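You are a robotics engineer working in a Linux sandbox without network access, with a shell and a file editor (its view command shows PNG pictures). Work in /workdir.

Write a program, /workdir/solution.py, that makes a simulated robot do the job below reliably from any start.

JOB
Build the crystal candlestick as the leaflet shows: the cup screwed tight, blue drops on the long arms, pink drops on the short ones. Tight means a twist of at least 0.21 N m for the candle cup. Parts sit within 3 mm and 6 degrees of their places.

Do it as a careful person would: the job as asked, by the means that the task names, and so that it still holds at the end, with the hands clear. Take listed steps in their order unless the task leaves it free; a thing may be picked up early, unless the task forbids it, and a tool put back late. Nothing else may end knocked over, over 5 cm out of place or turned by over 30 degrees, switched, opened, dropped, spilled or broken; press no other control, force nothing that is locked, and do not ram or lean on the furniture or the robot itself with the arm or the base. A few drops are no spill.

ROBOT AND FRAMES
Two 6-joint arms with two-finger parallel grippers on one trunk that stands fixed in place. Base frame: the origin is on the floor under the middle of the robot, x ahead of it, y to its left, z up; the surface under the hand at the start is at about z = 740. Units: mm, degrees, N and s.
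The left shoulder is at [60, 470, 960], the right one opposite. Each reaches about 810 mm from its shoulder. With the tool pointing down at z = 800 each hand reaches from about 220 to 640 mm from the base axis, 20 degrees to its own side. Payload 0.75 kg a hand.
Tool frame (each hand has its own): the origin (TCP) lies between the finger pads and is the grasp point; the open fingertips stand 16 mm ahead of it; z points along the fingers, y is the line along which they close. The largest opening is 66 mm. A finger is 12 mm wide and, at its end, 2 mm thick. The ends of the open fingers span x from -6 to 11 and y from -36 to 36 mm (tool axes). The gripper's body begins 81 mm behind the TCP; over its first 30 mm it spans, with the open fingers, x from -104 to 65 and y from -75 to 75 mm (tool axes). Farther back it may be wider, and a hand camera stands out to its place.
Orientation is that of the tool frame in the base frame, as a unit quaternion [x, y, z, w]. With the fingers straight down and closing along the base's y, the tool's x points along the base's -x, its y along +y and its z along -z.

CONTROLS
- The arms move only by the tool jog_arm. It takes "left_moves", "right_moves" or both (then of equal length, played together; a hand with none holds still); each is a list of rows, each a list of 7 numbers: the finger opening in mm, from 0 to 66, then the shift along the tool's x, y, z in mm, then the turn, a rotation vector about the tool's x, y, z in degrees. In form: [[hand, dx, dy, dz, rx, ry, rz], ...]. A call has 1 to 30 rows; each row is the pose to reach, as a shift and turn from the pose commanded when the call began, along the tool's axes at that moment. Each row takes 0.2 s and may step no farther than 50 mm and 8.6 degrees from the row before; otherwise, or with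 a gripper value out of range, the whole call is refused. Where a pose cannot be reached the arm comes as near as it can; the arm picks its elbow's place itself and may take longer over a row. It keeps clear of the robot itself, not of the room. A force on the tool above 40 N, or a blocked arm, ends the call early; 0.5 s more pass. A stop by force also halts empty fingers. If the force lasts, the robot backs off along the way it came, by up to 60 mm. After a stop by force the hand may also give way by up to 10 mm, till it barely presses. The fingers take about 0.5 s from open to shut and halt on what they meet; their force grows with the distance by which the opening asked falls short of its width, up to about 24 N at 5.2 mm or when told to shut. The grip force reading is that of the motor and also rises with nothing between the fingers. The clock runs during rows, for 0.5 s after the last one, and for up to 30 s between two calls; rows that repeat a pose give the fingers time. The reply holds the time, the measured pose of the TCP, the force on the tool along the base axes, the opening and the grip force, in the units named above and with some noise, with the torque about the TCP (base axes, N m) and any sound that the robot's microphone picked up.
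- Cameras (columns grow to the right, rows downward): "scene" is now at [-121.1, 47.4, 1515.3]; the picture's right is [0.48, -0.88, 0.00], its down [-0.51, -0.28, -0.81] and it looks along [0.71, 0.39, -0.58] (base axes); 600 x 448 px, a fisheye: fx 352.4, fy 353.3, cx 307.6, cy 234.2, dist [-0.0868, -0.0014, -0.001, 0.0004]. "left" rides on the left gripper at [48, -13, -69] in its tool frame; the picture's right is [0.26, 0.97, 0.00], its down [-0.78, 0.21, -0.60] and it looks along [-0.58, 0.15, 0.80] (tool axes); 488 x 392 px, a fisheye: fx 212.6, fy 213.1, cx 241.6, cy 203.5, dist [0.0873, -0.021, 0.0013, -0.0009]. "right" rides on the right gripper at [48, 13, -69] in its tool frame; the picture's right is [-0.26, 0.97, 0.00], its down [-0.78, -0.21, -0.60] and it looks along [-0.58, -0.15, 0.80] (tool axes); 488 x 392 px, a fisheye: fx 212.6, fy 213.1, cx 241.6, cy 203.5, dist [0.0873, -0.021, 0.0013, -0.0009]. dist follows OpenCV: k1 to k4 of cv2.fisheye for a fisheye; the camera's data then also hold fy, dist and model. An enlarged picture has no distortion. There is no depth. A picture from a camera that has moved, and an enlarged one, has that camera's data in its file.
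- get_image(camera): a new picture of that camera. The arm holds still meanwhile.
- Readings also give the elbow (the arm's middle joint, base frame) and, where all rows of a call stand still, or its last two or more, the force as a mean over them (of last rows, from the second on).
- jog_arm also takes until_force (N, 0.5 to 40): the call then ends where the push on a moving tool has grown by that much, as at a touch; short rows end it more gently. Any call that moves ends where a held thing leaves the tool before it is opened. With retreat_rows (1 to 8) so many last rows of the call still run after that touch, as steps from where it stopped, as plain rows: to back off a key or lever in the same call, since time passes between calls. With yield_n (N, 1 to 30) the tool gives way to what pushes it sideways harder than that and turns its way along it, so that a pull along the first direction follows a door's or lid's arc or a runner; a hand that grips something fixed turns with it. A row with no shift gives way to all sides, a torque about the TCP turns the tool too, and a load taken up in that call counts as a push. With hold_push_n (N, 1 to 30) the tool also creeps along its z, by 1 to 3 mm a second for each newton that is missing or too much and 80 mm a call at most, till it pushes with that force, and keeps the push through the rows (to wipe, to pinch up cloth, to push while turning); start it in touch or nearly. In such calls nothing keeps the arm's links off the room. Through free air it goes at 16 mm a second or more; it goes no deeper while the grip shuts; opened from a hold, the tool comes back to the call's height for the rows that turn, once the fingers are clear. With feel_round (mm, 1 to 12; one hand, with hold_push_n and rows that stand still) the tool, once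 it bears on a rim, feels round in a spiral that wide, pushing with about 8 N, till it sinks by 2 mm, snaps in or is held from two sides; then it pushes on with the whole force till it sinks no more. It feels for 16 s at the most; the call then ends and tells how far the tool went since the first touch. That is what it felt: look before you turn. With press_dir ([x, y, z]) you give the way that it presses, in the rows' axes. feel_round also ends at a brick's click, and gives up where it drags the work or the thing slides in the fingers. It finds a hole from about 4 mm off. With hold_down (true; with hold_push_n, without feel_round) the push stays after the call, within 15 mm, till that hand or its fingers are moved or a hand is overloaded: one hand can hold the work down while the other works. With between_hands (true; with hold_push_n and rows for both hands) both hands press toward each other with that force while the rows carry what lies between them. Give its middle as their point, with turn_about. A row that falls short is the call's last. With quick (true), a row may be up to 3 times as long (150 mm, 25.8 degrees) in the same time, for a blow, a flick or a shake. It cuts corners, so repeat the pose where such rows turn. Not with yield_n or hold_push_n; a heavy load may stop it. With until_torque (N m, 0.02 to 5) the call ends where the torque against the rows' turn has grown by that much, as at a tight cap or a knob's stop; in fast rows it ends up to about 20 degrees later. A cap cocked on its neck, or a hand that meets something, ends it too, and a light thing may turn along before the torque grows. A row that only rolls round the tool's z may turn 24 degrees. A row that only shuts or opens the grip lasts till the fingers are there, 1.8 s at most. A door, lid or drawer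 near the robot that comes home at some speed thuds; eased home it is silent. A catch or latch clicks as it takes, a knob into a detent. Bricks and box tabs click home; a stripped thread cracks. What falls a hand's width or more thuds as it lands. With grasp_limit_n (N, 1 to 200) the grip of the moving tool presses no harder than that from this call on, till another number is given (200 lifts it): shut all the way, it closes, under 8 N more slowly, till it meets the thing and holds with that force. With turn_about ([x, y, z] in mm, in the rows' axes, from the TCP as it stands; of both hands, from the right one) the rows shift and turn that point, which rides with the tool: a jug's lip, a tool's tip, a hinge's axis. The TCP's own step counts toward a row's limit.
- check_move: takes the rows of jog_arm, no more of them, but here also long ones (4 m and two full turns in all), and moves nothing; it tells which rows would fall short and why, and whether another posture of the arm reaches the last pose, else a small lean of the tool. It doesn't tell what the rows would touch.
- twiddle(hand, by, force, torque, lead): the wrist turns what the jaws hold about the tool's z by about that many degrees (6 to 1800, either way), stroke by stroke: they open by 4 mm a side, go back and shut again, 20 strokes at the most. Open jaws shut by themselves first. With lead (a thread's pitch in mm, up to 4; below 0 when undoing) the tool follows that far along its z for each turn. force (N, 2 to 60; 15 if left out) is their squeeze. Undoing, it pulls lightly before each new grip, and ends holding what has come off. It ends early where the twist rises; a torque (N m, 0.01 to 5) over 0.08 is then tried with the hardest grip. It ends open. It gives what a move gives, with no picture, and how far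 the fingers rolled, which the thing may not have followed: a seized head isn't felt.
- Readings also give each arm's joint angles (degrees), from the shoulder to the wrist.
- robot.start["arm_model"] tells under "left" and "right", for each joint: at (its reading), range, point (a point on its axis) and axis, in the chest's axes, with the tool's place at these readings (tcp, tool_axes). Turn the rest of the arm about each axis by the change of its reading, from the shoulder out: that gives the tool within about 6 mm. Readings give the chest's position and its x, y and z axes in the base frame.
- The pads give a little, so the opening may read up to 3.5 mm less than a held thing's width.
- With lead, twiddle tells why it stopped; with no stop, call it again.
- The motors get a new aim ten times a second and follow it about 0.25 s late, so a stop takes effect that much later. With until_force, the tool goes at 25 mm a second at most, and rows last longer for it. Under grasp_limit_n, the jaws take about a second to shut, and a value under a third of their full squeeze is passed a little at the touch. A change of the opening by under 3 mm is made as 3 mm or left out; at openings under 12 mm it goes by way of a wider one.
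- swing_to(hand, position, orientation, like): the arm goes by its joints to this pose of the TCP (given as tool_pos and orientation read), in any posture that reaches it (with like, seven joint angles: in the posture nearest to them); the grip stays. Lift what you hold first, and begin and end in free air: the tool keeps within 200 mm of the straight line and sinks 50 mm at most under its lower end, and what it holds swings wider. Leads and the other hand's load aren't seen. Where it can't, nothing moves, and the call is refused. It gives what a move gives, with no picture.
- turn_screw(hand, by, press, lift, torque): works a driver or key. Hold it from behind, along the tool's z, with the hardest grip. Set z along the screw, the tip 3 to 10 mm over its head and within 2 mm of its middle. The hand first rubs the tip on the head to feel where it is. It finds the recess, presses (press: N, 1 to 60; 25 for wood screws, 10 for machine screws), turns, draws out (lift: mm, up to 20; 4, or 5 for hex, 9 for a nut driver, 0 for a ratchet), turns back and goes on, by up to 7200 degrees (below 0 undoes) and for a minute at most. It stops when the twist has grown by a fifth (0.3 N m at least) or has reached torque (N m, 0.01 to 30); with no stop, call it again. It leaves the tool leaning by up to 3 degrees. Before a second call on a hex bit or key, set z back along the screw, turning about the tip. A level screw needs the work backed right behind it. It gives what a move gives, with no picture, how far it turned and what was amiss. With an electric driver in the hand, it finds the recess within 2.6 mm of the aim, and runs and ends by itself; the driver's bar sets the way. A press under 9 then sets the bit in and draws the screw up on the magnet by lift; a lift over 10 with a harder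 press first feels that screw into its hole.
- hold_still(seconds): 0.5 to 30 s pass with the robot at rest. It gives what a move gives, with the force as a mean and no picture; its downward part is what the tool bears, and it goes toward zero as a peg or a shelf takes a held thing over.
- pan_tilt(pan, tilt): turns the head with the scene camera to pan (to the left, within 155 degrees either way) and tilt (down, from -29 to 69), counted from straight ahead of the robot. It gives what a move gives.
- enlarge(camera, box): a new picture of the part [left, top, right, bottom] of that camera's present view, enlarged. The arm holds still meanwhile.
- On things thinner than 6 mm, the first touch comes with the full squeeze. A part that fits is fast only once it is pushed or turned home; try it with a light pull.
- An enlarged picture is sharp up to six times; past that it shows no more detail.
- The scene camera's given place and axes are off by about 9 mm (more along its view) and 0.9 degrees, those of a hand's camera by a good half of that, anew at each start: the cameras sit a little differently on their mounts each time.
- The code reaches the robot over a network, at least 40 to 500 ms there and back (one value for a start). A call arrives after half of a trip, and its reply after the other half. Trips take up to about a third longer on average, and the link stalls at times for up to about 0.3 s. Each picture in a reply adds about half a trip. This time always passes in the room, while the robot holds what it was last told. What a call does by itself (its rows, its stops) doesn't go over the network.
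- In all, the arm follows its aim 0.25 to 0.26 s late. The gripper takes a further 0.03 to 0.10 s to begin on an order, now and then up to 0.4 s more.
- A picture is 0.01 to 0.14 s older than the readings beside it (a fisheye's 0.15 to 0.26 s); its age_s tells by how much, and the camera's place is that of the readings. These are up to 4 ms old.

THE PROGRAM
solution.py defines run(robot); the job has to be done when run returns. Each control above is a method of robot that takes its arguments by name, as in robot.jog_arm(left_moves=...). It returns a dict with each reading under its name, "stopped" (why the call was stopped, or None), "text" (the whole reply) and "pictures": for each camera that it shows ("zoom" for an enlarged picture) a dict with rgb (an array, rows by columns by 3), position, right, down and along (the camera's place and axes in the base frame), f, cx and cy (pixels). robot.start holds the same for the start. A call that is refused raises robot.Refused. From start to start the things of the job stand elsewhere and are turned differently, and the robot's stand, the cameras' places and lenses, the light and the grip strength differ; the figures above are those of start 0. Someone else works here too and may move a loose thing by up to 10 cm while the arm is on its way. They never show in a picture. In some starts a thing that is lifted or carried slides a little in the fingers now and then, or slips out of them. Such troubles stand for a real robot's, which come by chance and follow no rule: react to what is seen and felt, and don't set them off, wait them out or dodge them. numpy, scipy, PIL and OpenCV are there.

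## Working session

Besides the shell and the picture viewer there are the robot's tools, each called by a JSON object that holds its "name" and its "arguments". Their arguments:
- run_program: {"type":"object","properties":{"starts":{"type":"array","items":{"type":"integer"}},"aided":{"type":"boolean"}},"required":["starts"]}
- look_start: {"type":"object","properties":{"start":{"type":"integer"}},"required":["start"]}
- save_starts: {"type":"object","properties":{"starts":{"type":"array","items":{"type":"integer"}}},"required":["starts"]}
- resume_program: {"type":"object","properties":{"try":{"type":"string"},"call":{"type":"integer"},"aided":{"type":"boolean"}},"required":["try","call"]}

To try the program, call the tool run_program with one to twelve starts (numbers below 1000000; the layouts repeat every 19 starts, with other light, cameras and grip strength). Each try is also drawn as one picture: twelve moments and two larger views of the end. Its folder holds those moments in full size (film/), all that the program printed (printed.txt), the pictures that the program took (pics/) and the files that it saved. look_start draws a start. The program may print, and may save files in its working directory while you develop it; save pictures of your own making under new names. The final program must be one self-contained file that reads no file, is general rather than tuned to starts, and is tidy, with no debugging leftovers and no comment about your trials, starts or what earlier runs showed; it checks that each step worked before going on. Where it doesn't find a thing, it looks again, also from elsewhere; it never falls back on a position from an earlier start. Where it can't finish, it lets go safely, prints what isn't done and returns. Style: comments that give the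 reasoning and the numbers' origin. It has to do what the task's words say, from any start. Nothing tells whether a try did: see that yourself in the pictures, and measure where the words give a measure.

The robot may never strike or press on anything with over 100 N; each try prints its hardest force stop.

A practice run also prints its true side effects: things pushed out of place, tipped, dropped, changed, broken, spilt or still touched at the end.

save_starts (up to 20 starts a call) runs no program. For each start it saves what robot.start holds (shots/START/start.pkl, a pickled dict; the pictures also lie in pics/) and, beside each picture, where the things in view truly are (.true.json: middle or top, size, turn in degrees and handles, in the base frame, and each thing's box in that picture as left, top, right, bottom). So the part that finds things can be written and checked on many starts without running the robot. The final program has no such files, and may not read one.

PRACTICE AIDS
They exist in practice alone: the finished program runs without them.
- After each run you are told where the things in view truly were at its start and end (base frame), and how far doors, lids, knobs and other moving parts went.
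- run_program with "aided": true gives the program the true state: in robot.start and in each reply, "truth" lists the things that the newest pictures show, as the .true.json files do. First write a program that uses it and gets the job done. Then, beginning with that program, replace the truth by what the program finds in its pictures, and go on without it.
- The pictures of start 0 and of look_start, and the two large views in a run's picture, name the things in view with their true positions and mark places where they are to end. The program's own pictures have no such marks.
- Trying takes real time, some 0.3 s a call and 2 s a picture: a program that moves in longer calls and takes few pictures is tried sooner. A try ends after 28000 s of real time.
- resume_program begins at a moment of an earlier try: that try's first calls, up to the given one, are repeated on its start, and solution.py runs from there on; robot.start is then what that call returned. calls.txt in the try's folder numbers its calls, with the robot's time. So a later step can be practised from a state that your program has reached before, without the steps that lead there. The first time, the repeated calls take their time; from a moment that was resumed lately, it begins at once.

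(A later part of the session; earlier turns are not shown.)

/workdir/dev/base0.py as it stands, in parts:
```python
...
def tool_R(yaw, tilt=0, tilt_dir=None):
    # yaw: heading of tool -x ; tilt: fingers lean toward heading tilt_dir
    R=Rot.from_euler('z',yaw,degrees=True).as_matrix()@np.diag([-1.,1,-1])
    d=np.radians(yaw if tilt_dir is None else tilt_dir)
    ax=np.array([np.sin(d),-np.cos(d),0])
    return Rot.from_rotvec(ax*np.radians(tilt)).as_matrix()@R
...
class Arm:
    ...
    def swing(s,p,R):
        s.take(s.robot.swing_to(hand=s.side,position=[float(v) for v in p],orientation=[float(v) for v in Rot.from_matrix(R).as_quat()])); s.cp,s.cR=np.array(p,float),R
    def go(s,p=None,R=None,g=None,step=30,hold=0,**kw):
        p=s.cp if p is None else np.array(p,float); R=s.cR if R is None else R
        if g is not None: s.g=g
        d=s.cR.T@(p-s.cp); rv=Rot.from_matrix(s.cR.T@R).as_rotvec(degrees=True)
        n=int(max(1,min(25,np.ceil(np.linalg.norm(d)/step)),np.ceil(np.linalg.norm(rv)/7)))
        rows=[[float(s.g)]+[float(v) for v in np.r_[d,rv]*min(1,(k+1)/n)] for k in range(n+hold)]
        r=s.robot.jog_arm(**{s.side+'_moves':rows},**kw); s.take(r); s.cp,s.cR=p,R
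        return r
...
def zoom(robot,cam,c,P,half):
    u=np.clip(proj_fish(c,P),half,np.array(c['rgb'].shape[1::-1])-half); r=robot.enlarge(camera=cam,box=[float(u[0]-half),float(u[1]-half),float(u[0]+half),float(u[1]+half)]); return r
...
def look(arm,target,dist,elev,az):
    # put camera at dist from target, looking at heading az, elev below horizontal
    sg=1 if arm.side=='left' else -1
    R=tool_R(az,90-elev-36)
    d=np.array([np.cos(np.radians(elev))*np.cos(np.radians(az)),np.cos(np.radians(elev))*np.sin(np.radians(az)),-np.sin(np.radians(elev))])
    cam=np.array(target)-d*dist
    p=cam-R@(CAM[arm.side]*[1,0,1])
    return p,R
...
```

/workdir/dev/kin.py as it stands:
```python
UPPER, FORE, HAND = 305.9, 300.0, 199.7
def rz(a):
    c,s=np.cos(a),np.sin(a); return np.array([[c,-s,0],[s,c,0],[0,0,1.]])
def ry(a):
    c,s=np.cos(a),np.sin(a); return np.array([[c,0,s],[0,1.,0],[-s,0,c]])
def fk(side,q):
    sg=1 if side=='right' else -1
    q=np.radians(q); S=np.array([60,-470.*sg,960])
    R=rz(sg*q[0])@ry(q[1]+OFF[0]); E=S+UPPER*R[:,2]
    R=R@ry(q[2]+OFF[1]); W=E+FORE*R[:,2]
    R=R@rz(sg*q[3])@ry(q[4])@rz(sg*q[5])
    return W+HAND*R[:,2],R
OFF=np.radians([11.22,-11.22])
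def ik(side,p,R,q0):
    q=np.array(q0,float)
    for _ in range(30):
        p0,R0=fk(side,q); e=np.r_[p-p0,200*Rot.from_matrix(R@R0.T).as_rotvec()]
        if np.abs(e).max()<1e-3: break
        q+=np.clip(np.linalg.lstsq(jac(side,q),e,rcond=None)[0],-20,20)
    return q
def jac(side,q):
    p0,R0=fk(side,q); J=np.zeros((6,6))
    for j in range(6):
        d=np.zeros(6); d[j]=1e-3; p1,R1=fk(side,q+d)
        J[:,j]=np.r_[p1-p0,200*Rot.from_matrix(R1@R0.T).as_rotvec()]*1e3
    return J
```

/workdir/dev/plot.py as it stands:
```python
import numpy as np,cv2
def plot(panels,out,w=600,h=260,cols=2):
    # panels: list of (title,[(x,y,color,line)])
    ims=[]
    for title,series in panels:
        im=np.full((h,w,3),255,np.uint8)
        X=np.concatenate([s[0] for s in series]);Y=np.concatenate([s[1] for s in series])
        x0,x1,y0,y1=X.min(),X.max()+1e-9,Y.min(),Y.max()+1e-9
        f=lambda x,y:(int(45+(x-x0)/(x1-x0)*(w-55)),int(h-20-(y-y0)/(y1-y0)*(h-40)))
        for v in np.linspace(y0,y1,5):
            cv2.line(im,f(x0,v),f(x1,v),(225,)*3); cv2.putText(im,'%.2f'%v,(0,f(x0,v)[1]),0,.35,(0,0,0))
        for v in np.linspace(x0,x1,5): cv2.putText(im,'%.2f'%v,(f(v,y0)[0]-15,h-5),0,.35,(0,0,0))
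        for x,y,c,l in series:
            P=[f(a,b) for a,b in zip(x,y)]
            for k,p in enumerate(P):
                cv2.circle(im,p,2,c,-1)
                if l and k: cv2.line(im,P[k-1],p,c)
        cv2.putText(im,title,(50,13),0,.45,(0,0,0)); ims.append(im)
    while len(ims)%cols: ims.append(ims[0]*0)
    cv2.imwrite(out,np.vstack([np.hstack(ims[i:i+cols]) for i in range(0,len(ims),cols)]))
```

{"name": "run_program", "arguments": {"starts": [16], "aided": true}}

```text
start 16: the program ran to its end; ended at 373 s after 294 calls; force stops 0; side effects: none; picture: runs/007_start16/film.png
truly, at the start (base frame, mm): candlestick foot middle [389.0, 34.0, 817.0], turned -40.0 degrees; round stem bead middle [542.0, 17.0, 761.0], turned -51.0 degrees; long stem bead middle [581.0, -375.0, 768.0], turned -148.0 degrees; hook crown middle [544.0, 281.0, 748.0], turned -172.0 degrees; candle middle [538.0, -93.0, 775.0], turned 3.0 degrees; long prism drop middle [317.0, -163.0, 789.0], turned -17.0 degrees; long prism drop middle [361.0, -177.0, 789.0], turned -17.0 degrees; long prism drop middle [405.0, -190.0, 789.0], turned -17.0 degrees; long prism drop middle [448.0, -204.0, 789.0], turned -17.0 degrees; short prism drop middle [415.0, -272.0, 778.0], turned -2.0 degrees; short prism drop middle [461.0, -274.0, 778.0], turned -2.0 degrees; short prism drop middle [506.0, -276.0, 778.0], turned -2.0 degrees; candle cup middle [378.0, 205.0, 755.0], turned 148.0 degrees; drop holder middle [383.0, -184.0, 753.0], turned -107.0 degrees; drop holder middle [483.0, -275.0, 753.0], turned -92.0 degrees
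truly, at the end (base frame, mm): candlestick foot middle [389.0, 34.0, 817.0], turned -40.0 degrees; round stem bead middle [542.0, 17.0, 761.0], turned -51.0 degrees; long stem bead middle [581.0, -375.0, 768.0], turned -148.0 degrees; hook crown middle [544.0, 281.0, 748.0], turned -172.0 degrees; candle middle [538.0, -93.0, 775.0], turned 3.0 degrees; long prism drop middle [317.0, -163.0, 789.0], turned -17.0 degrees; long prism drop middle [361.0, -177.0, 789.0], turned -17.0 degrees; long prism drop middle [405.0, -190.0, 789.0], turned -17.0 degrees; long prism drop middle [448.0, -204.0, 789.0], turned -17.0 degrees; short prism drop middle [415.0, -272.0, 778.0], turned -2.0 degrees; short prism drop middle [461.0, -274.0, 778.0], turned -2.0 degrees; short prism drop middle [506.0, -276.0, 778.0], turned -2.0 degrees; short prism drop middle [552.0, -278.0, 778.0], turned -2.0 degrees; candle cup middle [378.0, 205.0, 755.0], turned 148.0 degrees; drop holder middle [383.0, -184.0, 753.0], turned -107.0 degrees; drop holder middle [483.0, -275.0, 753.0], turned -92.0 degrees
```

```bash
cd /workdir; python3 - <<'E'
import glob
exec(open('/workdir/dev/base0.py').read()); exec(open('/workdir/dev/kin.py').read()); exec(open('/workdir/dev/plot.py').read())
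log=pickle.load(open(glob.glob('/workdir/runs/007*/log.pkl')[0],'rb'))
qc=np.array([l[1] for l in log]); q=np.array([ik('right',l[2],l[3],l[4]) for l in log]); q=(q+np.array([l[4] for l in log]))/2
print(qc[0])
n=np.arange(len(log))
P=[]
for j in range(6):
    s=slice(max(0,32*j-2),32*j+40); r=slice(193,None)
    P+=[('j%d'%j,[(n[s],qc[s,j]-qc[0,j],(255,0,0),1),(n[s],q[s,j]-qc[0,j],(0,0,255),1)])]
    i=np.arange(193,len(log),2)
    d=qc[i,j]-q[i-1,j]
    P+=[('err vs demand',[(d[:30],(q-qc)[i,j][:30],(0,0,255),0),(d[30:],(q-qc)[i,j][30:],(255,0,0),0),(d,(q-qc)[i+1,j],(0,180,0),0)])]
plot(P,'/tmp/a.png',w=650,h=210,cols=2)
E
```

```text
[45.93819939 17.1036199  90.0116573  -0.5344616  47.88890499  1.20871075]
```

View /tmp/a.png

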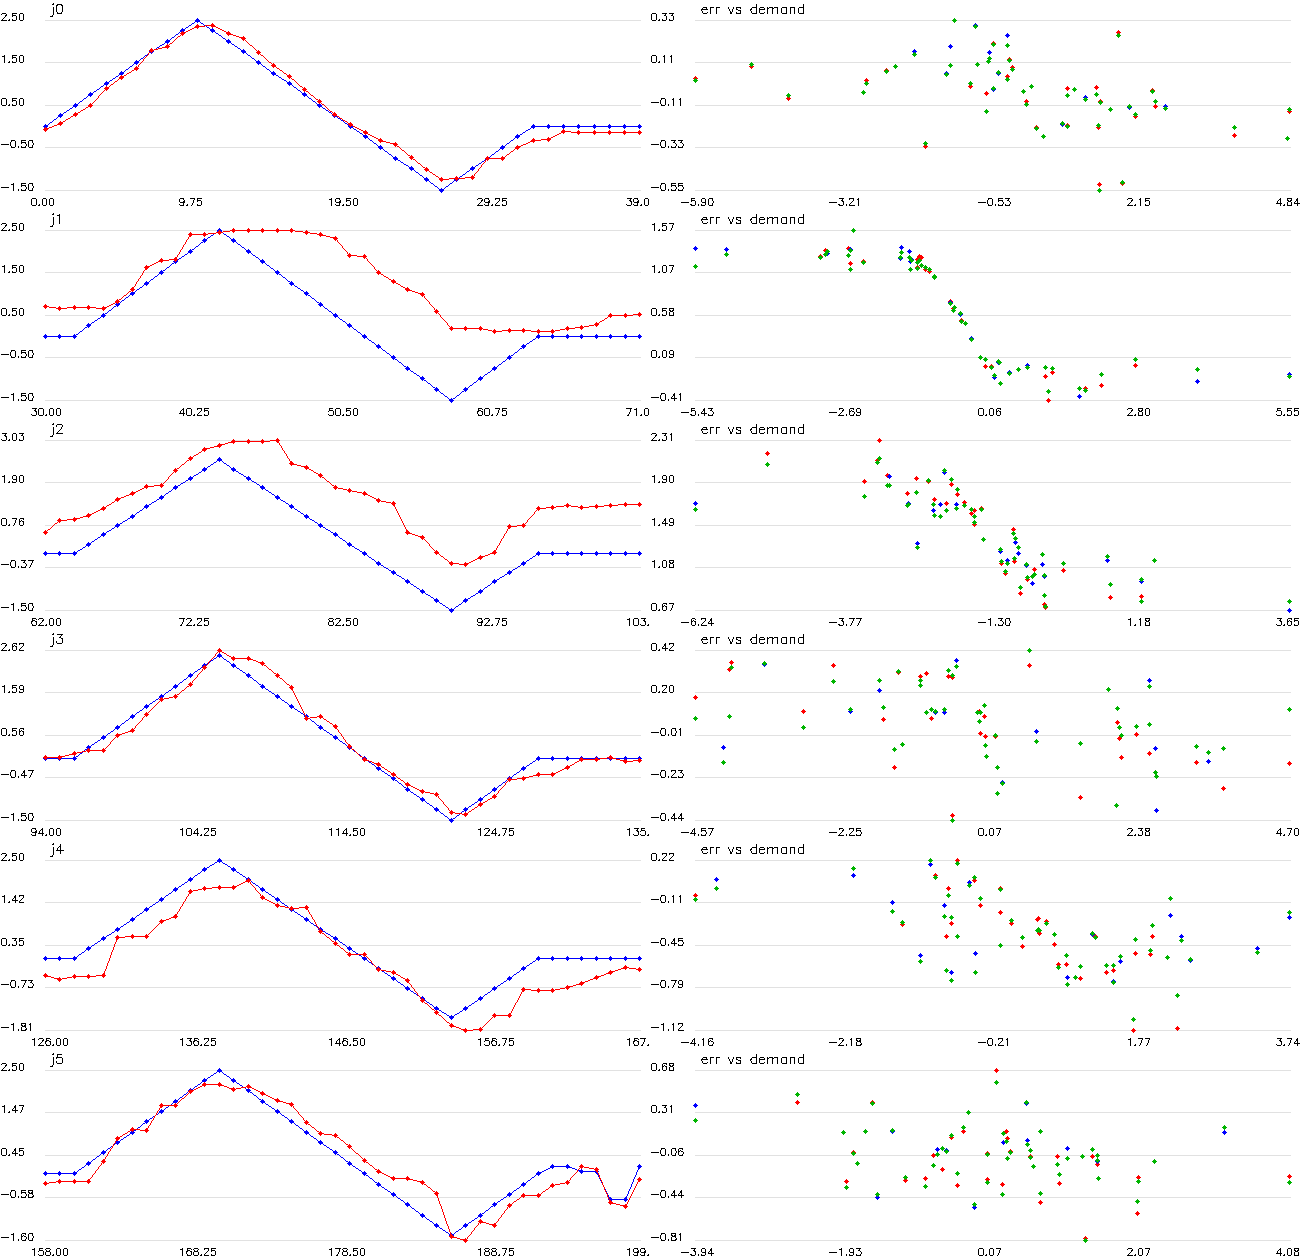

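```bash
cd /workdir; python3 - <<'E'
import glob
exec(open('/workdir/dev/base0.py').read()); exec(open('/workdir/dev/kin.py').read()); exec(open('/workdir/dev/plot.py').read())
from scipy.optimize import least_squares
log=pickle.load(open(glob.glob('/workdir/runs/007*/log.pkl')[0],'rb'))
qc=np.array([l[1] for l in log]); q=np.array([ik('right',l[2],l[3],l[4]) for l in log])
J=jac('right',qc[0]); print(J.round(1))
e=q-qc
def pred(x):
    return np.clip(q[:-1],qc[1:]+x[:6]-x[6:],qc[1:]+x[:6]+x[6:])
mv=np.array([l[0]!='wait' for l in log[1:]])
f=lambda x:((pred(x)-q[1:])@J.T)[mv].ravel()
x=least_squares(f,[0,.65,1.3,0,-.3,0,.15,.75,.4,.2,.3,.3],loss='soft_l1').x; print(x.round(2))
r=(pred(x)-q[1:])@J.T
print(r[:192].std(0).round(2),r[192::2].std(0).round(2),r[193::2].std(0).round(2))
np.set_printoptions(suppress=True,linewidth=150)
for i in list(range(32,50))+list(range(128,140)): print(log[i+1][0],(q[i+1]-q[i]).round(2),e[i+1].round(2),(log[i+1][2]-log[i][2]).round(1))
print(np.corrcoef((pred(x)-q[1:])[192::2].T).round(2))
print(np.array([l[2] for l in log[194::2]])[:12]-np.array([l[2] for l in log[193::2]])[:12])
E
```

```text
[[-6.5 -0.  -3.3 -1.9 -2.2  0. ]
 [ 6.3 -0.  -3.4  1.8 -2.3  0. ]
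 [ 0.  -9.  -6.5 -0.  -1.5  0. ]
 [-0.  -2.5 -2.5  2.3 -2.5  1. ]
 [-0.   2.4  2.4  2.4  2.4  1. ]
 [ 3.5  0.  -0.  -1.  -0.  -3.2]]
[-0.01  0.89  1.01  0.   -0.26 -0.03  0.16  0.8   0.52  0.16  0.22  0.17]
[0.52 0.51 0.86 0.52 0.52 0.47] [1.06 1.1  1.67 0.81 0.84 0.62] [0.62 0.79 1.18 0.6  0.54 0.41]
tri1 [ 0.03  0.01 -0.02 -0.02  0.01  0.04] [-0.31  0.42  0.36 -0.02  0.16 -0.09] [-0.1  0.2  0. ]
tri1 [ 0.19 -0.04  0.1  -0.21 -0.29  0.25] [-0.12  0.13  0.47 -0.23 -0.13  0.16] [-0.5  1.1  0.1]
tri1 [-0.06  0.19  0.07  0.14 -0.03 -0.08] [-0.17  0.07  0.54 -0.09 -0.16  0.08] [-0.1 -0.3 -2.1]
tri1 [ 0.04  0.27  0.09  0.16 -0.05 -0.04] [-0.13  0.08  0.63  0.06 -0.21  0.04] [-0.8  0.3 -2.9]
tri1 [-0.03  0.56 -0.05  0.12  0.59 -0.  ] [-0.16  0.39  0.59  0.18  0.38  0.04] [-1.3 -1.3 -5.5]
tri1 [-0.    0.15 -0.05  0.03 -0.09 -0.12] [-0.16  0.29  0.53  0.21  0.29 -0.08] [ 0.3  0.4 -0.9]
tri1 [ 0.02  0.02  0.11 -0.04 -0.51 -0.  ] [-0.15  0.06  0.65  0.17 -0.21 -0.09] [ 0.7  0.8 -0.2]
tri1 [-0.05  0.58 -0.01  0.07  0.43  0.01] [-0.2   0.39  0.64  0.24  0.22 -0.08] [-0.9 -1.3 -5.7]
tri1 [-0.    0.01  0.01 -0.   -0.02  0.  ] [-0.2   0.15  0.65  0.24  0.2  -0.08] [ 0.   0.  -0.1]
tri1 [ 0.06  0.08  0.02 -0.14 -0.32  0.09] [-0.13 -0.02  0.66  0.09 -0.12  0.01] [ 0.5  0.8 -0.4]
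tri1 [ 0.01  0.    0.06 -0.05 -0.05  0.19] [-0.12  0.23  0.72  0.05 -0.17  0.2 ] [-0.1 -0.1 -0.3]
tri1 [-0.05 -0.01  0.07  0.17  0.16 -0.25] [-0.17  0.47  0.79  0.22 -0.01 -0.05] [-0.6 -0.6 -0.5]
tri1 [ 0.07  0.01 -0.03 -0.51  0.05  0.34] [-0.1   0.73  0.76 -0.29  0.04  0.29] [ 0.5 -0.5  0. ]
tri1 [ 0.01  0.02 -0.07  0.17 -0.09 -0.45] [-0.09  1.    0.69 -0.12 -0.05 -0.16] [0.1 0.8 0.4]
tri1 [ 0.01 -0.04  0.06 -0.01 -0.02  0.01] [-0.08  1.21  0.75 -0.13 -0.07 -0.15] [-0.2 -0.1  0. ]
tri1 [-0.07  0.01 -0.07  0.43  0.18 -0.3 ] [-0.15  1.47  0.67  0.31  0.1  -0.44] [-0.5  0.2  0.1]
tri1 [ 0.07 -0.07  0.06 -0.26 -0.06  0.31] [-0.08  1.66  0.73  0.05  0.04 -0.13] [ 0.  -0.1  0.3]
tri1 [-0.04 -0.12 -0.   -0.04  0.02 -0.01] [-0.12  1.78  0.73  0.01  0.07 -0.15] [ 0.3 -0.3  1.1]
tri4 [ 0.   -0.03  0.04 -0.   -0.01  0.  ] [ 0.06  0.39  1.42 -0.43 -0.78  0.24] [-0.1 -0.1  0. ]
tri4 [-0.06  0.01 -0.02  0.26  0.07 -0.31] [ 0.    0.41  1.41 -0.17 -0.96 -0.07] [-0.2  0.  -0.1]
tri4 [ 0.02 -0.    0.02  0.18  0.94  0.01] [ 0.02  0.41  1.42  0.   -0.27 -0.05] [-2.6 -1.8 -1.4]
tri4 [ 0.01  0.01 -0.03 -0.    0.02  0.01] [ 0.03  0.41  1.39 -0.   -0.5  -0.04] [0.  0.1 0.1]
tri4 [ 0.02  0.03 -0.04 -0.01  0.01  0.02] [ 0.05  0.44  1.36 -0.01 -0.74 -0.02] [0.  0.2 0. ]
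tri4 [ 0.03 -0.06  0.09 -0.11  0.37  0.08] [ 0.08  0.38  1.45 -0.12 -0.62  0.06] [-1.1 -1.2 -0.5]
tri4 [-0.03  0.02 -0.04  0.08  0.12 -0.07] [ 0.05  0.39  1.41 -0.04 -0.75 -0.01] [-0.1 -0.2 -0.1]
tri4 [-0.03  0.08 -0.15  0.06  0.7  -0.12] [ 0.02  0.48  1.26  0.02 -0.29 -0.13] [-1.  -1.2 -0.7]
tri4 [ 0.04 -0.03  0.06 -0.15  0.02  0.12] [ 0.06  0.44  1.32 -0.14 -0.53 -0.01] [-0.2 -0.3 -0.1]
tri4 [-0.04  0.02 -0.04  0.21  0.08 -0.15] [ 0.02  0.46  1.28  0.08 -0.69 -0.16] [-0.2  0.1  0. ]
tri4 [ 0.   -0.02  0.05 -0.   -0.03  0.  ] [ 0.02  0.44  1.33  0.07 -0.47 -0.16] [-0.1 -0.1 -0.1]
tri4 [ 0.03  0.02 -0.03 -0.1   0.18  0.13] [ 0.05  0.46  1.3  -0.03 -0.04 -0.03] [-0.3 -0.3 -0.2]
[[ 1.   -0.07 -0.08 -0.68  0.13  0.74]
 [-0.07  1.   -0.43  0.08  0.33  0.08]
 [-0.08 -0.43  1.    0.02 -0.35 -0.11]
 [-0.68  0.08  0.02  1.   -0.17 -0.65]
 [ 0.13  0.33 -0.35 -0.17  1.    0.29]
 [ 0.74  0.08 -0.11 -0.65  0.29  1.  ]]
[[ 0.   0.   0. ]
 [ 0.3  0.   0.2]
 [ 0.5  0.5  1.2]
 [-0.6 -0.3 -1. ]
 [ 0.2  0.   0.3]
 [-0.1 -0.1  0. ]
 [ 0.  -0.2 -0.1]
 [-0.3 -0.3 -0.5]
 [ 0.1 -0.3 -1.5]
 [-0.3  0.5  0.4]
 [-0.5 -0.3  0. ]
 [ 0.6 -0.2 -0.5]]
```

```bash
cd /workdir
cat > dev/see0.py <<'E'
import json
from scipy.spatial import ConvexHull
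class Pic:
    def __init__(s,d,white=None):
        s.rgb=d['rgb'].astype(np.float32); s.f,s.c=d['f'],np.array([d['cx'],d['cy']])
        s.pos=np.array(d['position'],float); u,_,v=np.linalg.svd(np.array([d['right'],d['down'],d['along']],float)); s.R=u@v
    def project(s,P):
        v=(P-s.pos)@s.R.T; return s.c+s.f*v[...,:2]/v[...,2:]
def load(f):
    d=json.load(open(f[:-4]+'.json')); d['rgb']=cv2.imread(f)[...,::-1]; return d
def lathe(profile,n=32,phase=0):
    a=np.radians(phase)+np.arange(n)*2*np.pi/n
    return np.array([[r*np.cos(t),r*np.sin(t),z] for r,z in profile for t in a])
def box(x0,x1,y0,y1,z0,z1):
    return np.array([[x,y,z] for x in(x0,x1) for y in(y0,y1) for z in(z0,z1)],float)
def outline(parts,pic,spacing=5):
    m=np.zeros(pic.rgb.shape[:2],np.uint8); S=[]
    for k,V in enumerate(parts):
        uv=pic.project(V); h=cv2.convexHull(uv.astype(np.float32),returnPoints=False)[:,0]
        cv2.fillConvexPoly(m,np.round(uv[h]*16).astype(np.int32),1,shift=4)
        i,j=h,np.roll(h,-1); d=uv[j]-uv[i]; l=np.hypot(*d.T)+1e-9; c=np.r_[0,np.cumsum(l)]
        t=np.arange(spacing/2,c[-1],spacing); e=np.searchsorted(c,t)-1
        n=np.c_[d[:,1],-d[:,0]]/l[:,None]
        S.append(np.c_[np.full(len(e),k),i[e],j[e],(t-c[e])/l[e],n[e]])
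    S=np.vstack(S); uv=pic.project(points(parts,S)); o=np.round(uv+2.5*S[:,4:]).astype(int)
    ok=((o>=4)&(o<596)).all(1); ok[ok]=m[o[ok,1],o[ok,0]]==0
    return S[ok]
def points(parts,S):
    off=np.r_[0,np.cumsum([len(p) for p in parts])]; V=np.vstack(parts); k=off[S[:,0].astype(int)]
    return V[k+S[:,1].astype(int)]*(1-S[:,3:4])+V[k+S[:,2].astype(int)]*S[:,3:4]
def edges(img,uv,n,L,signed):
    t=np.arange(-L-2,L+2.1,.5); tang=np.c_[-n[:,1],n[:,0]]; pr=0
    for w in(-1,0,1):
        xy=(uv[:,None]+w*tang[:,None]+t[None,:,None]*n[:,None]).astype(np.float32)
        pr=pr+cv2.remap(img,xy[...,0],xy[...,1],cv2.INTER_LINEAR,borderMode=cv2.BORDER_REPLICATE)/3
    g=pr[:,:-4]-pr[:,4:]; t=t[2:-2]
    g=np.linalg.norm(g,axis=2) if g.ndim==3 else g
    k=np.clip((g*np.exp(-.5*(t/L)**2)).argmax(1),2,len(t)-3); r=np.arange(len(k))
    w=np.clip(np.stack([g[r,k+a] for a in range(-2,3)],1),0,None)**2+1e-12
    return t[k]+.5*(w*np.arange(-2,3)).sum(1)/w.sum(1), g[r,k]
def shapefit(build,x0,sig,pic,img,Ls=(30,20,12,8,5,4,3,3,3),thr=.03):
    x=np.array(x0,float); sig=np.array(sig,float)
    for L in Ls:
      for rep in range(2):
        parts=build(x); S=outline(parts,pic); uv=pic.project(points(parts,S)); n=S[:,4:]
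        d,g=edges(img,uv,n,L,1)
        J=np.stack([((pic.project(points(build(x+np.eye(len(x))[i]*1e-3),S))-uv)*n).sum(1)*1e3 for i in range(len(x))],1)
        dx=0*x
        for it in range(6):
            r=d-J@dx; w=(g>thr)/(1+(r/(L/5))**2)**2/(L/3)**2
            H=J.T@(J*w[:,None])+np.diag(sig**-2); dx=np.linalg.solve(H,J.T@(w*d)-(x-x0)/sig**2)
        x+=dx
    return x,uv,n,d,np.sqrt(np.diag(np.linalg.inv(H)))
def overlay(pic,uv,n,d,s=1):
    im=cv2.resize(pic.rgb[...,::-1].astype(np.uint8),None,fx=s,fy=s,interpolation=cv2.INTER_CUBIC)
    for p,e in zip(uv,d): cv2.circle(im,tuple(np.round(((p+.5)*s-.5)*8).astype(int)),8,(0,255,0) if abs(e)<1.2 else (0,0,255),-1,cv2.LINE_AA,3)
    return im
def place(parts,x):
    R=Rot.from_rotvec(x[3:6]*[1,1,0],degrees=True).as_matrix()@rz(np.radians(x[5]))
    return [p@R.T+x[:3] for p in parts]
E
cat > dev/geo.py <<'E'
exec(open('/workdir/dev/base0.py').read()); exec(open('/workdir/dev/kin.py').read()); exec(open('/workdir/dev/see0.py').read())
np.set_printoptions(suppress=True,linewidth=150,precision=2)
D='/workdir/runs/005_start0/pics/'
def maps(pic):
    r,g,b=np.moveaxis(cv2.GaussianBlur(pic.rgb,(0,0),.7)+6,2,0); s=r+g+b
    return dict(gold=np.clip((np.minimum(g,.8*r)-b)/s*3,0,1)*(r>g),purple=np.clip((b-g)/s*3,-.3,.3),teal=np.clip((b-r)/s*2,-.3,.3),red=np.clip((r-g)/s*2,0,.8),dark=-np.log(s)/2,blue=np.clip((b-r)/s*2,-.3,.3))
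def coarse(parts,x,pic,img):
    m=np.zeros((600,600),np.float32)
    for V in place(parts,x): cv2.fillConvexPoly(m,cv2.convexHull(np.round(pic.project(V)).astype(np.int32)),1)
    m=m-cv2.GaussianBlur(m,(0,0),10)
    c=cv2.matchTemplate(cv2.copyMakeBorder(img,150,150,150,150,cv2.BORDER_REPLICATE),m,cv2.TM_CCORR); j,i=np.unravel_index(c.argmax(),c.shape)
    z=(x[:3]-pic.pos)@pic.R[2]; x=x.copy(); x[:3]+=z/pic.f*((i-150)*pic.R[0]+(j-150)*pic.R[1]); return x
ims=[]
def do(f,cls,mk,pose,sh,shs,**kw):
    pic=Pic(load(f if '/' in f else D+f+'_zoom.png')); img=maps(pic)[cls] if isinstance(cls,str) else cls(maps(pic))
    x=coarse(mk(np.array(sh,float)),np.array(pose,float),pic,img)
    x,uv,n,d,sd=shapefit(lambda x:place(mk(x[6:]),x),np.r_[x,sh],np.r_[[10,10,10,4,4,8],shs],pic,img,**kw)
    print(f,'dpose',x[:6]-pose,'\n   shape',x[6:],'\n   sd',sd[6:],'inl',(abs(d)<1.2).mean().round(2)); ims.append(overlay(pic,uv,n,d)); return x
E
cat > /tmp/g1.py <<'E'
exec(open('/workdir/dev/geo.py').read())
do('021','purple',lambda s:[lathe([(s[0],0),(s[1],s[2]),(s[3],21-s[4]),(s[3],21+s[4]),(s[1],42-s[2]),(s[0],42)],12)],[622,87,740,0,0,54],[10,19,5,24,6],[3,3,3,.01,3])
do('048','teal',lambda s:[lathe([(s[0],0),(s[1],s[2]),(s[3],28-s[4]),(s[3],28+s[4]),(s[1],56-s[2]),(s[0],56)],12)],[365,-128,740,0,0,148],[8,13,7,17,8],[3,3,3,.01,3])
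do('027','gold',lambda s:[lathe([(s[0],0),(s[0],s[1])]),lathe([(s[0],s[1]),(s[2],s[3]),(s[2],s[4]-.7),(s[2]-.7,s[4])])],[462,65,740,0,0,0],[10,10,15.3,14,31],[3,3,.2,3,.2])
do('033','red',lambda s:[lathe([(s[0]-.7,0),(s[0],.7),(s[0],s[1]),(s[2],s[3])])],[405,39,740,0,0,0],[10.5,60,3,66],[.01,3,3,3])
def crown(s):
    P=[lathe([(s[0],0),(s[0],15.3),(s[0]-.7,16)])]
    for k in range(8):
        l=84 if k%2==0 else s[1]
        P+=[b@rz(k*np.pi/4).T for b in(box(5,l,-s[2],s[2],s[3],s[4]),box(l-s[5],l,-s[2],s[2],s[4],s[6]),box(l-s[7]-s[5],l-s[7],-s[2],s[2],s[4],s[8]))]
    return P
sh=[11,60,1.5,0,3,3,8,13,7]
x=do('014','gold',crown,[496,295,740,0,0,131],sh,[1,3,1,1,1,1,2,3,2],Ls=(15,10,8,5,4,3,3,2,2))
do('015','gold',crown,x[:6],x[6:],[1,.01,1,1,1,1,2,3,2],Ls=(10,8,5,4,3,3))
do('/workdir/runs/003_start0/pics/005_zoom.png','gold',crown,[496,295,740,0,0,131],sh,[1,3,1,1,1,1,2,3,2],Ls=(15,10,8,5,4,3,3,2,2))
cv2.imwrite('/tmp/a.png',np.vstack([np.hstack(ims[:3]),np.hstack(ims[3:6])]))
E
python3 /tmp/g1.py
```

```text
021 dpose [12.93 -3.38  6.93 -5.27 -3.67  1.71] 
   shape [12.56 19.85  5.18 24.    6.16] 
   sd [0.12 0.15 0.19 0.01 0.25] inl 0.79Traceback (most recent call last):
  File "/tmp/g1.py", line 3, in <module>
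    do('048','teal',lambda s:[lathe([(s[0],0),(s[1],s[2]),(s[3],28-s[4]),(s[3],28+s[4]),(s[1],56-s[2]),(s[0],56)],12)],[365,-128,740,0,0,148],[8,13,7,17,8],[3,3,3,.01,3])
    ~~^^^^^^^^^^^^^^^^^^^^^^^^^^^^^^^^^^^^^^^^^^^^^^^^^^^^^^^^^^^^^^^^^^^^^^^^^^^^^^^^^^^^^^^^^^^^^^^^^^^^^^^^^^^^^^^^^^^^^^^^^^^^^^^^^^^^^^^^^^^^^^^^^^^^^^^^^^^^^^^^^^^^
  File "<string>", line 17, in do
  File "<string>", line 45, in shapefit
  File "<string>", line 26, in outline
IndexError: index 546 is out of bounds for axis 1 with size 488
```

```bash
cd /workdir; cat runs/005_start0/pics/048_zoom.json; python3 -c "
import cv2,glob
print([cv2.imread(f).shape[:2] for f in sorted(glob.glob('runs/005_start0/pics/*zoom.png'))])"; sed -i 's/(o<596)/(o<np.array(m.shape[::-1])-4)/' dev/see0.py; sed -i 's/np.zeros((600,600),np.float32)/np.zeros(img.shape[:2],np.float32)/' dev/geo.py; sed -i 's/\[365,-128,740,0,0,148\]/[372,-216,740,0,0,149]/' /tmp/g1.py; python3 /tmp/g1.py
```

```text
{"position": [246.2, -303.2, 858.7], "right": [-0.4467, 0.8865, 0.1212], "down": [0.4356, 0.0971, 0.895], "along": [0.7816, 0.4525, -0.4295], "f": 991.4, "cx": 183.0, "cy": 350.7, "age_s": 0.253}[(488, 488), (488, 488), (488, 488), (488, 488), (488, 488), (488, 488), (488, 488), (488, 488), (488, 488), (488, 488), (488, 488), (488, 488)]
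021 dpose [12.97 -3.39  6.92 -5.28 -3.77  1.66] 
   shape [12.56 19.87  5.22 24.    6.2 ] 
   sd [0.12 0.15 0.19 0.01 0.24] inl 0.79
048 dpose [12.94  5.19 -3.53  0.69  3.72 -5.57] 
   shape [ 8.85 13.24  8.5  17.    2.62] 
   sd [0.22 0.2  0.6  0.01 0.45] inl 0.65
027 dpose [-2.38 -0.36  5.   -2.2   0.93  3.44] 
   shape [ 9.51  8.93 15.18 13.97 31.07] 
   sd [0.08 0.32 0.11 0.18 0.18] inl 0.65
033 dpose [15.84 -1.86 12.95 -2.67 -1.26 -3.02] 
   shape [10.5  61.04  4.02 68.11] 
   sd [0.01 0.6  0.35 0.69] inl 0.95
014 dpose [-2.27 -0.81  4.63 -2.78  0.09  1.13] 
   shape [10.79 61.94  0.91  0.34  3.16  2.4   8.18 13.01  6.9 ] 
   sd [0.13 0.14 0.07 0.15 0.15 0.15 0.23 0.13 0.27] inl 0.99
015 dpose [-0.07  0.35 -0.3  -0.12  0.24  0.08] 
   shape [11.44 61.94  1.33  0.04  2.91  2.18  7.99 12.96  6.95] 
   sd [0.06 0.01 0.03 0.05 0.05 0.28 0.13 0.16 0.13] inl 0.97
/workdir/runs/003_start0/pics/005_zoom.png dpose [ 3.54 -6.47 -0.19 -3.47 -0.8   1.71] 
   shape [11.07 61.9   1.38  0.56  2.9   2.92  7.67 12.98  6.6 ] 
   sd [0.1  0.16 0.05 0.32 0.3  0.24 0.4  0.24 0.52] inl 0.94
```

View /tmp/a.png

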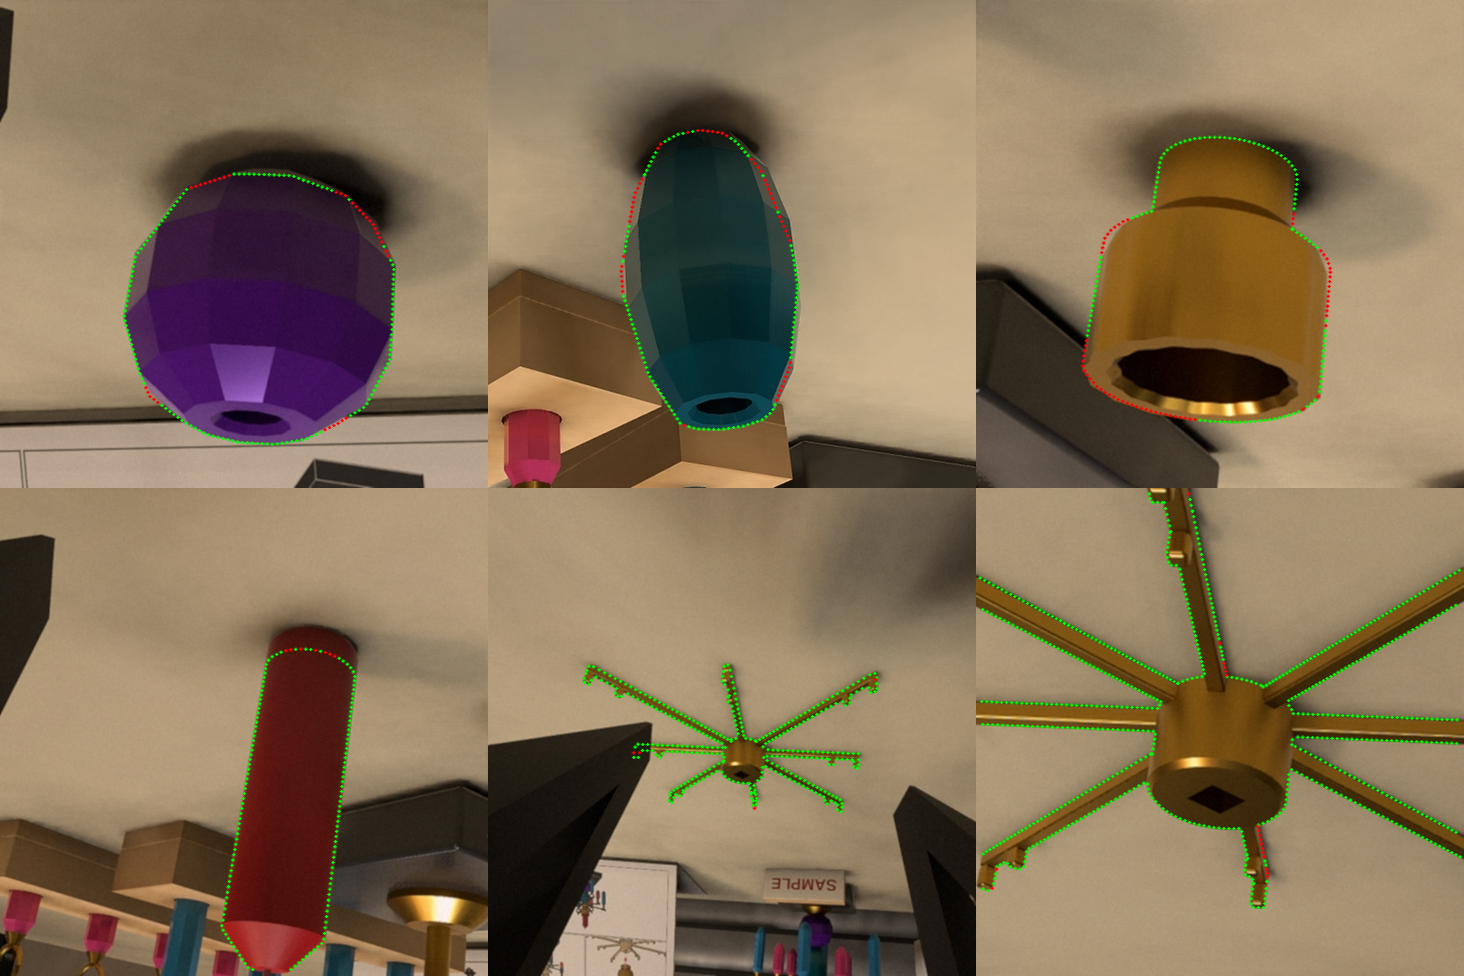

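```bash
cd /workdir; cat >> dev/geo.py <<'E'
def do2(f,mk,x,shs,pose_sig=(10,10,10,4,4,8),Ls=(6,5,4,3,3,2)):
    pic=Pic(load(f if '/' in f else D+f+'_zoom.png')); img=np.sqrt(pic.rgb+4)/8
    x,uv,n,d,sd=shapefit(lambda x:place(mk(x[6:]),x),x,np.r_[pose_sig,shs],pic,img,Ls=Ls)
    print('   ->',x[:6],x[6:],'inl',(abs(d)<1.2).mean().round(2)); ims[-1]=overlay(pic,uv,n,d); return x
def save(cols=3):
    while len(ims)%cols: ims.append(ims[0]*0)
    cv2.imwrite('/tmp/a.png',np.vstack([np.hstack(ims[i:i+cols]) for i in range(0,len(ims),cols)]))
E
cat > /tmp/g1.py <<'E'
exec(open('/workdir/dev/geo.py').read())
def bead(h,R,n):
    return lambda s:[lathe([(s[0],0),(s[1],s[2]),(s[3],s[4]),(R,h/2),(s[3],h-s[4]),(s[1],h-s[2]),(s[0],h)],n)]
mk=bead(42,24,12); x=do('021',lambda m:m['purple']+.5*m['dark'],mk,[622,87,740,0,0,54],[9,17,4,22,11],[1,1,1,1,1]); do2('021',mk,x,[1]*5)
for n,ph in[(10,0),(10,18),(12,0),(12,15)]:
    mk=bead(56,17,n); x=do('048',lambda m:m['teal']+.5*m['dark'],mk,[372,-216,740,0,0,149+ph],[9,12.5,7,15.5,16],[1,1,1,1,1]); do2('048',mk,x,[1]*5)
ims[2:]=[]
mk=lambda s:[lathe([(s[0],0),(s[0],s[1])]),lathe([(s[5],s[1]),(s[2],s[3]),(s[2],s[4]-.7),(s[2]-.7,s[4])])]
x=do('027','gold',mk,[462,65,740,0,0,0],[10,10,15.3,14,31,10],[3,3,.2,3,.02,2]); do2('027',mk,x,[1,1,.01,1,.01,1])
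def foot(s):
    b=s[1]
    return [np.vstack([box(-50,50,-50,50,b,s[0]-b),box(-50+b,50-b,-50+b,50-b,0,s[0])])]
def stem(s):
    return [lathe([(s[0],20),(s[0],s[1])]),np.vstack([box(-s[2],s[2],-s[2],s[2],s[1],s[3]-1),box(-s[2]+.8,s[2]-.8,-s[2]+.8,s[2]-.8,s[1],s[3])]),lathe([(s[4],140),(s[4],152),(s[4]-.9,153)])]
x=do('008','dark',foot,[538,-27,740,0,0,3],[20,.8],[3,.01],Ls=(15,10,8,5,4)); 
mk=lambda s:foot(s)+[lathe([(4,20),(4,130)]),box(-3,3,-3,3,130,145),lathe([(2.8,140),(2.8,152),(2,153)])]
pic=Pic(load(D+'008_zoom.png'))
x=do2('008',mk,x,[3,.01],Ls=(8,6,5,4,3,2))
ims.append(0); y=do2('007',stem,np.r_[x[:6],4,130,3,145,2.8],[1,3,1,3,1],pose_sig=(.5,.5,.5,.2,.2,2),Ls=(12,8,6,5,4,3))
def drop(s,h=82):
    P=[lathe([(1,0),(7,8),(7,h-s[2]),(s[3],h-s[4])],8),lathe([(s[3],h-s[4]),(s[5],h-19.5)])]
    a=np.arange(25)*np.pi/12; b=np.arange(8)*np.pi/4; w=s[1]
    T=[np.c_[w*np.sin(b),(10-w+w*np.cos(b))*np.cos(t),h-10+(10-w+w*np.cos(b))*np.sin(t)] for t in a]
    return P+[np.vstack(T[k:k+2]) for k in range(24)]
x=do('041',lambda m:m['gold']+2*m['blue'],drop,[497,-128,748,0,0,-1],[0,1.1,30,4,26,1.5],[1,.3,3,1,3,1],Ls=(20,12,8,5,4)); do2('041',drop,x,[1,.3,3,1,3,1])
save()
E
python3 /tmp/g1.py
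```

```text
021 dpose [ 3.56  1.99 10.23 -1.84  1.45  3.4 ] 
   shape [ 9.97 17.31  4.31 21.51 11.45] 
   sd [0.34 0.33 0.25 0.31 0.45] inl 0.61
   -> [625.64  88.67 749.95  -3.19  -0.1   56.97] [10.79 18.6   5.68 21.53 11.93] inl 0.83
048 dpose [10.02  3.88 -1.86  2.04  3.09  8.13] 
   shape [ 8.21 11.99  7.6  14.52 15.96] 
   sd [0.18 0.31 0.67 0.24 0.81] inl 0.63
   -> [ 380.72 -212.93  738.99    2.59    2.36  157.96] [ 7.96 11.9   7.54 14.38 15.66] inl 0.62
048 dpose [ 9.95  4.14 -1.84  2.23  2.75  2.35] 
   shape [ 8.38 12.23  7.48 15.24 15.99] 
   sd [0.16 0.38 0.78 0.19 0.59] inl 0.58
   -> [ 380.61 -212.38  738.44    1.98    4.46  170.88] [ 8.08 12.45  7.8  15.15 15.89] inl 0.7
048 dpose [10.29  3.96 -1.92  2.17  2.68  2.15] 
   shape [ 8.24 11.92  7.43 14.54 15.96] 
   sd [0.2  0.32 0.68 0.24 0.8 ] inl 0.61
   -> [ 381.13 -212.36  738.44    2.35    3.52  150.18] [ 8.13 11.95  7.59 14.5  15.76] inl 0.58
048 dpose [10.08  3.91 -1.79  2.32  2.48  0.58] 
   shape [ 8.29 11.95  7.57 14.99 15.99] 
   sd [0.19 0.4  0.83 0.21 0.7 ] inl 0.66
   -> [ 377.97 -214.    739.9     2.41    3.93  165.24] [ 7.62 12.13  8.16 14.59 15.74] inl 0.72
027 dpose [-2.93 -0.16  5.31 -2.15  1.22 -6.65] 
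   shape [ 9.5   9.49 15.07 13.83 31.   10.21] 
   sd [0.06 1.55 0.07 0.2  0.02 1.71] inl 0.71
   -> [458.77  64.67 745.49  -2.77   1.17  -7.47] [ 9.47  9.42 15.07 14.02 31.   10.27] inl 0.89
008 dpose [-0.11 -2.86 13.26 -3.09  0.73  1.6 ] 
   shape [20.31  0.8 ] 
   sd [2.56 0.01] inl 0.84
   -> [538.81 -30.67 751.46  -3.31   0.53   4.53] [21.52  0.8 ] inl 0.91
   -> [538.94 -30.47 751.46  -3.37   0.58   4.46] [  4.41 130.     3.07 144.9    2.64] inl 0.93
041 dpose [ 2.47 -9.88  0.99  2.65 -1.67 10.51] 
   shape [ 0.    0.96 30.16  4.29 26.19  1.93] 
   sd [1.   0.03 0.65 0.45 0.85 0.25] inl 0.43
   -> [ 494.37 -137.07  749.8     2.9    -0.11   11.12] [ 0.    1.11 29.98  4.13 27.21  1.86] inl 0.61
```

View /tmp/a.png

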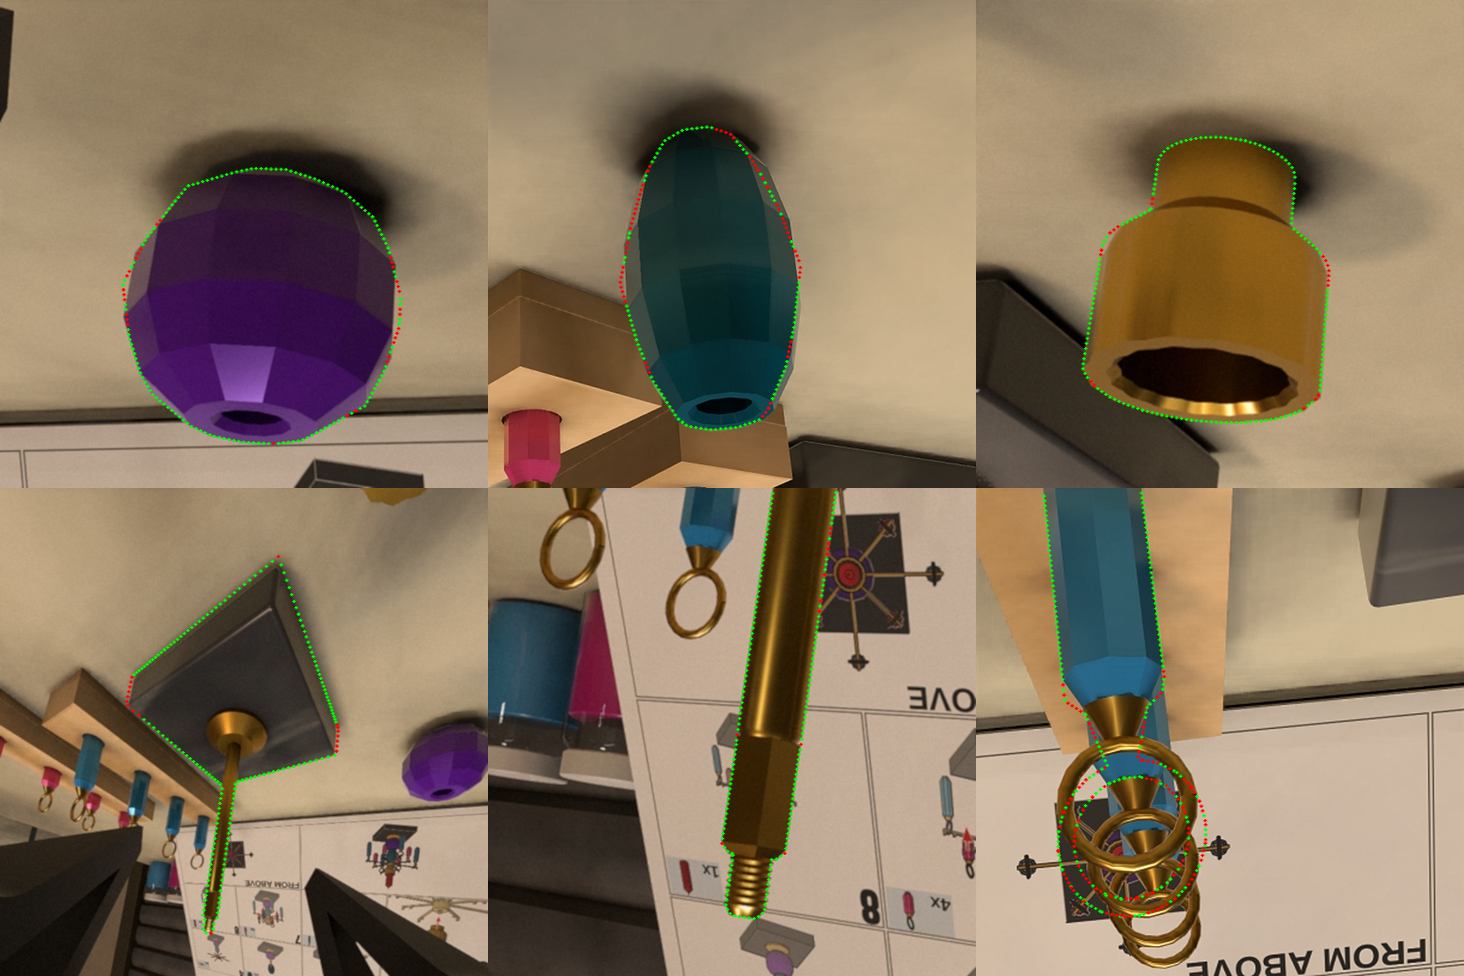

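```bash
cd /workdir; cat dev/base0.py dev/kin.py > solution.py; cat >> solution.py <<'E'
def run(robot):
    L,R=Arm(robot,'left'),Arm(robot,'right')
    R.swing([330,-560,1080],tool_R(0))
    cam={s:robot.start['pictures'][s] for s in('left','right')}
    mount={}
    for A in (L,):pass
    for s in cam:
        Rt=Rot.from_quat(robot.start[s+'_orientation']).as_matrix(); c=cam[s]
        mount[s]=(Rt.T@(np.array(c['position'])-robot.start[s+'_tool_pos']),[Rt.T@c[k] for k in('right','down','along')])
    log=[]; rng=np.random.default_rng(1)
    def shot(A,P,size,tag):
        c=dict(cam[A.side]); m=mount[A.side]; c['position']=A.p+A.R@m[0]
        for k,v in zip(('right','down','along'),m[1]): c[k]=A.R@v
        h=min(190,max(41,213*size/np.linalg.norm(np.array(P)-c['position'])))
        r=zoom(robot,A.side,c,P,h); log.append(dict(tag=tag,side=A.side,p=A.p,R=A.R,q=np.delete(A.q,2),w=A.w,cp=A.cp,cR=A.cR,pic=r['pictures']['zoom'],truth=r['truth']))
    def where(name,i=0):
        return np.array([t['centre'] for t in log[-1]['truth'] if t['name']==name][i])
    def view(A,T,dist,elev,az,size,tag,zs=1000):
        p,Rm=look(A,T,dist,elev,az)
        if zs: A.go(A.cp+[0,0,max(0,zs-A.cp[2])]); A.swing([p[0],p[1],max(zs,p[2])],Rm)
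        A.go(p,Rm,hold=2); shot(A,T,size,tag)
    L.swing([400,420,900],tool_R(0))
    for g in (66,45,25,10,0,66):
        L.go(g=g,hold=5); shot(L,L.p+L.R@[0,0,0],65,'fing')
    for k in range(36):
        el=rng.uniform(28,70); az=-25+rng.uniform(-1,1)*(35 if k<24 else 130)
        if k>=24: el=rng.uniform(52,62)
        try: view(L,[496,295,748],rng.uniform(230,330),el,az,110,'crown',zs=0 if k<24 and k else 930)
        except robot.Refused as e: print(e)
    for el,az in((22,-30),(35,-10),(45,-45),(30,-50)): view(L,[622,87,761],175,el,az,42,'round')
    for el,az in((30,-40),(42,-70)): view(L,[538,-27,830],290,el,az,120,'foot'); shot(L,[538,-27,880],30,'stem')
    L.go(L.cp+[0,0,100]); L.swing([330,560,1080],tool_R(0))
    R.swing([400,-440,900],tool_R(0))
    for g in (66,45,25,10,0,66):
        R.go(g=g,hold=5); shot(R,R.p+R.R@[0,0,0],65,'fing')
    for el,az in((35,10),(45,30),(32,50),(55,0)): view(R,[497,-128,800],190,el,az,50,'drop'); shot(R,[566,-129,770],120,'holder')
    shot(R,[372,-216,768],50,'x'); T=where('long stem bead')
    for el,az in((25,30),(35,10),(50,45),(30,60)): view(R,T,190,el,az,45,'long'); T=where('long stem bead')
    pickle.dump(log,open('log.pkl','wb'))
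E
```

```text
(no output)
```

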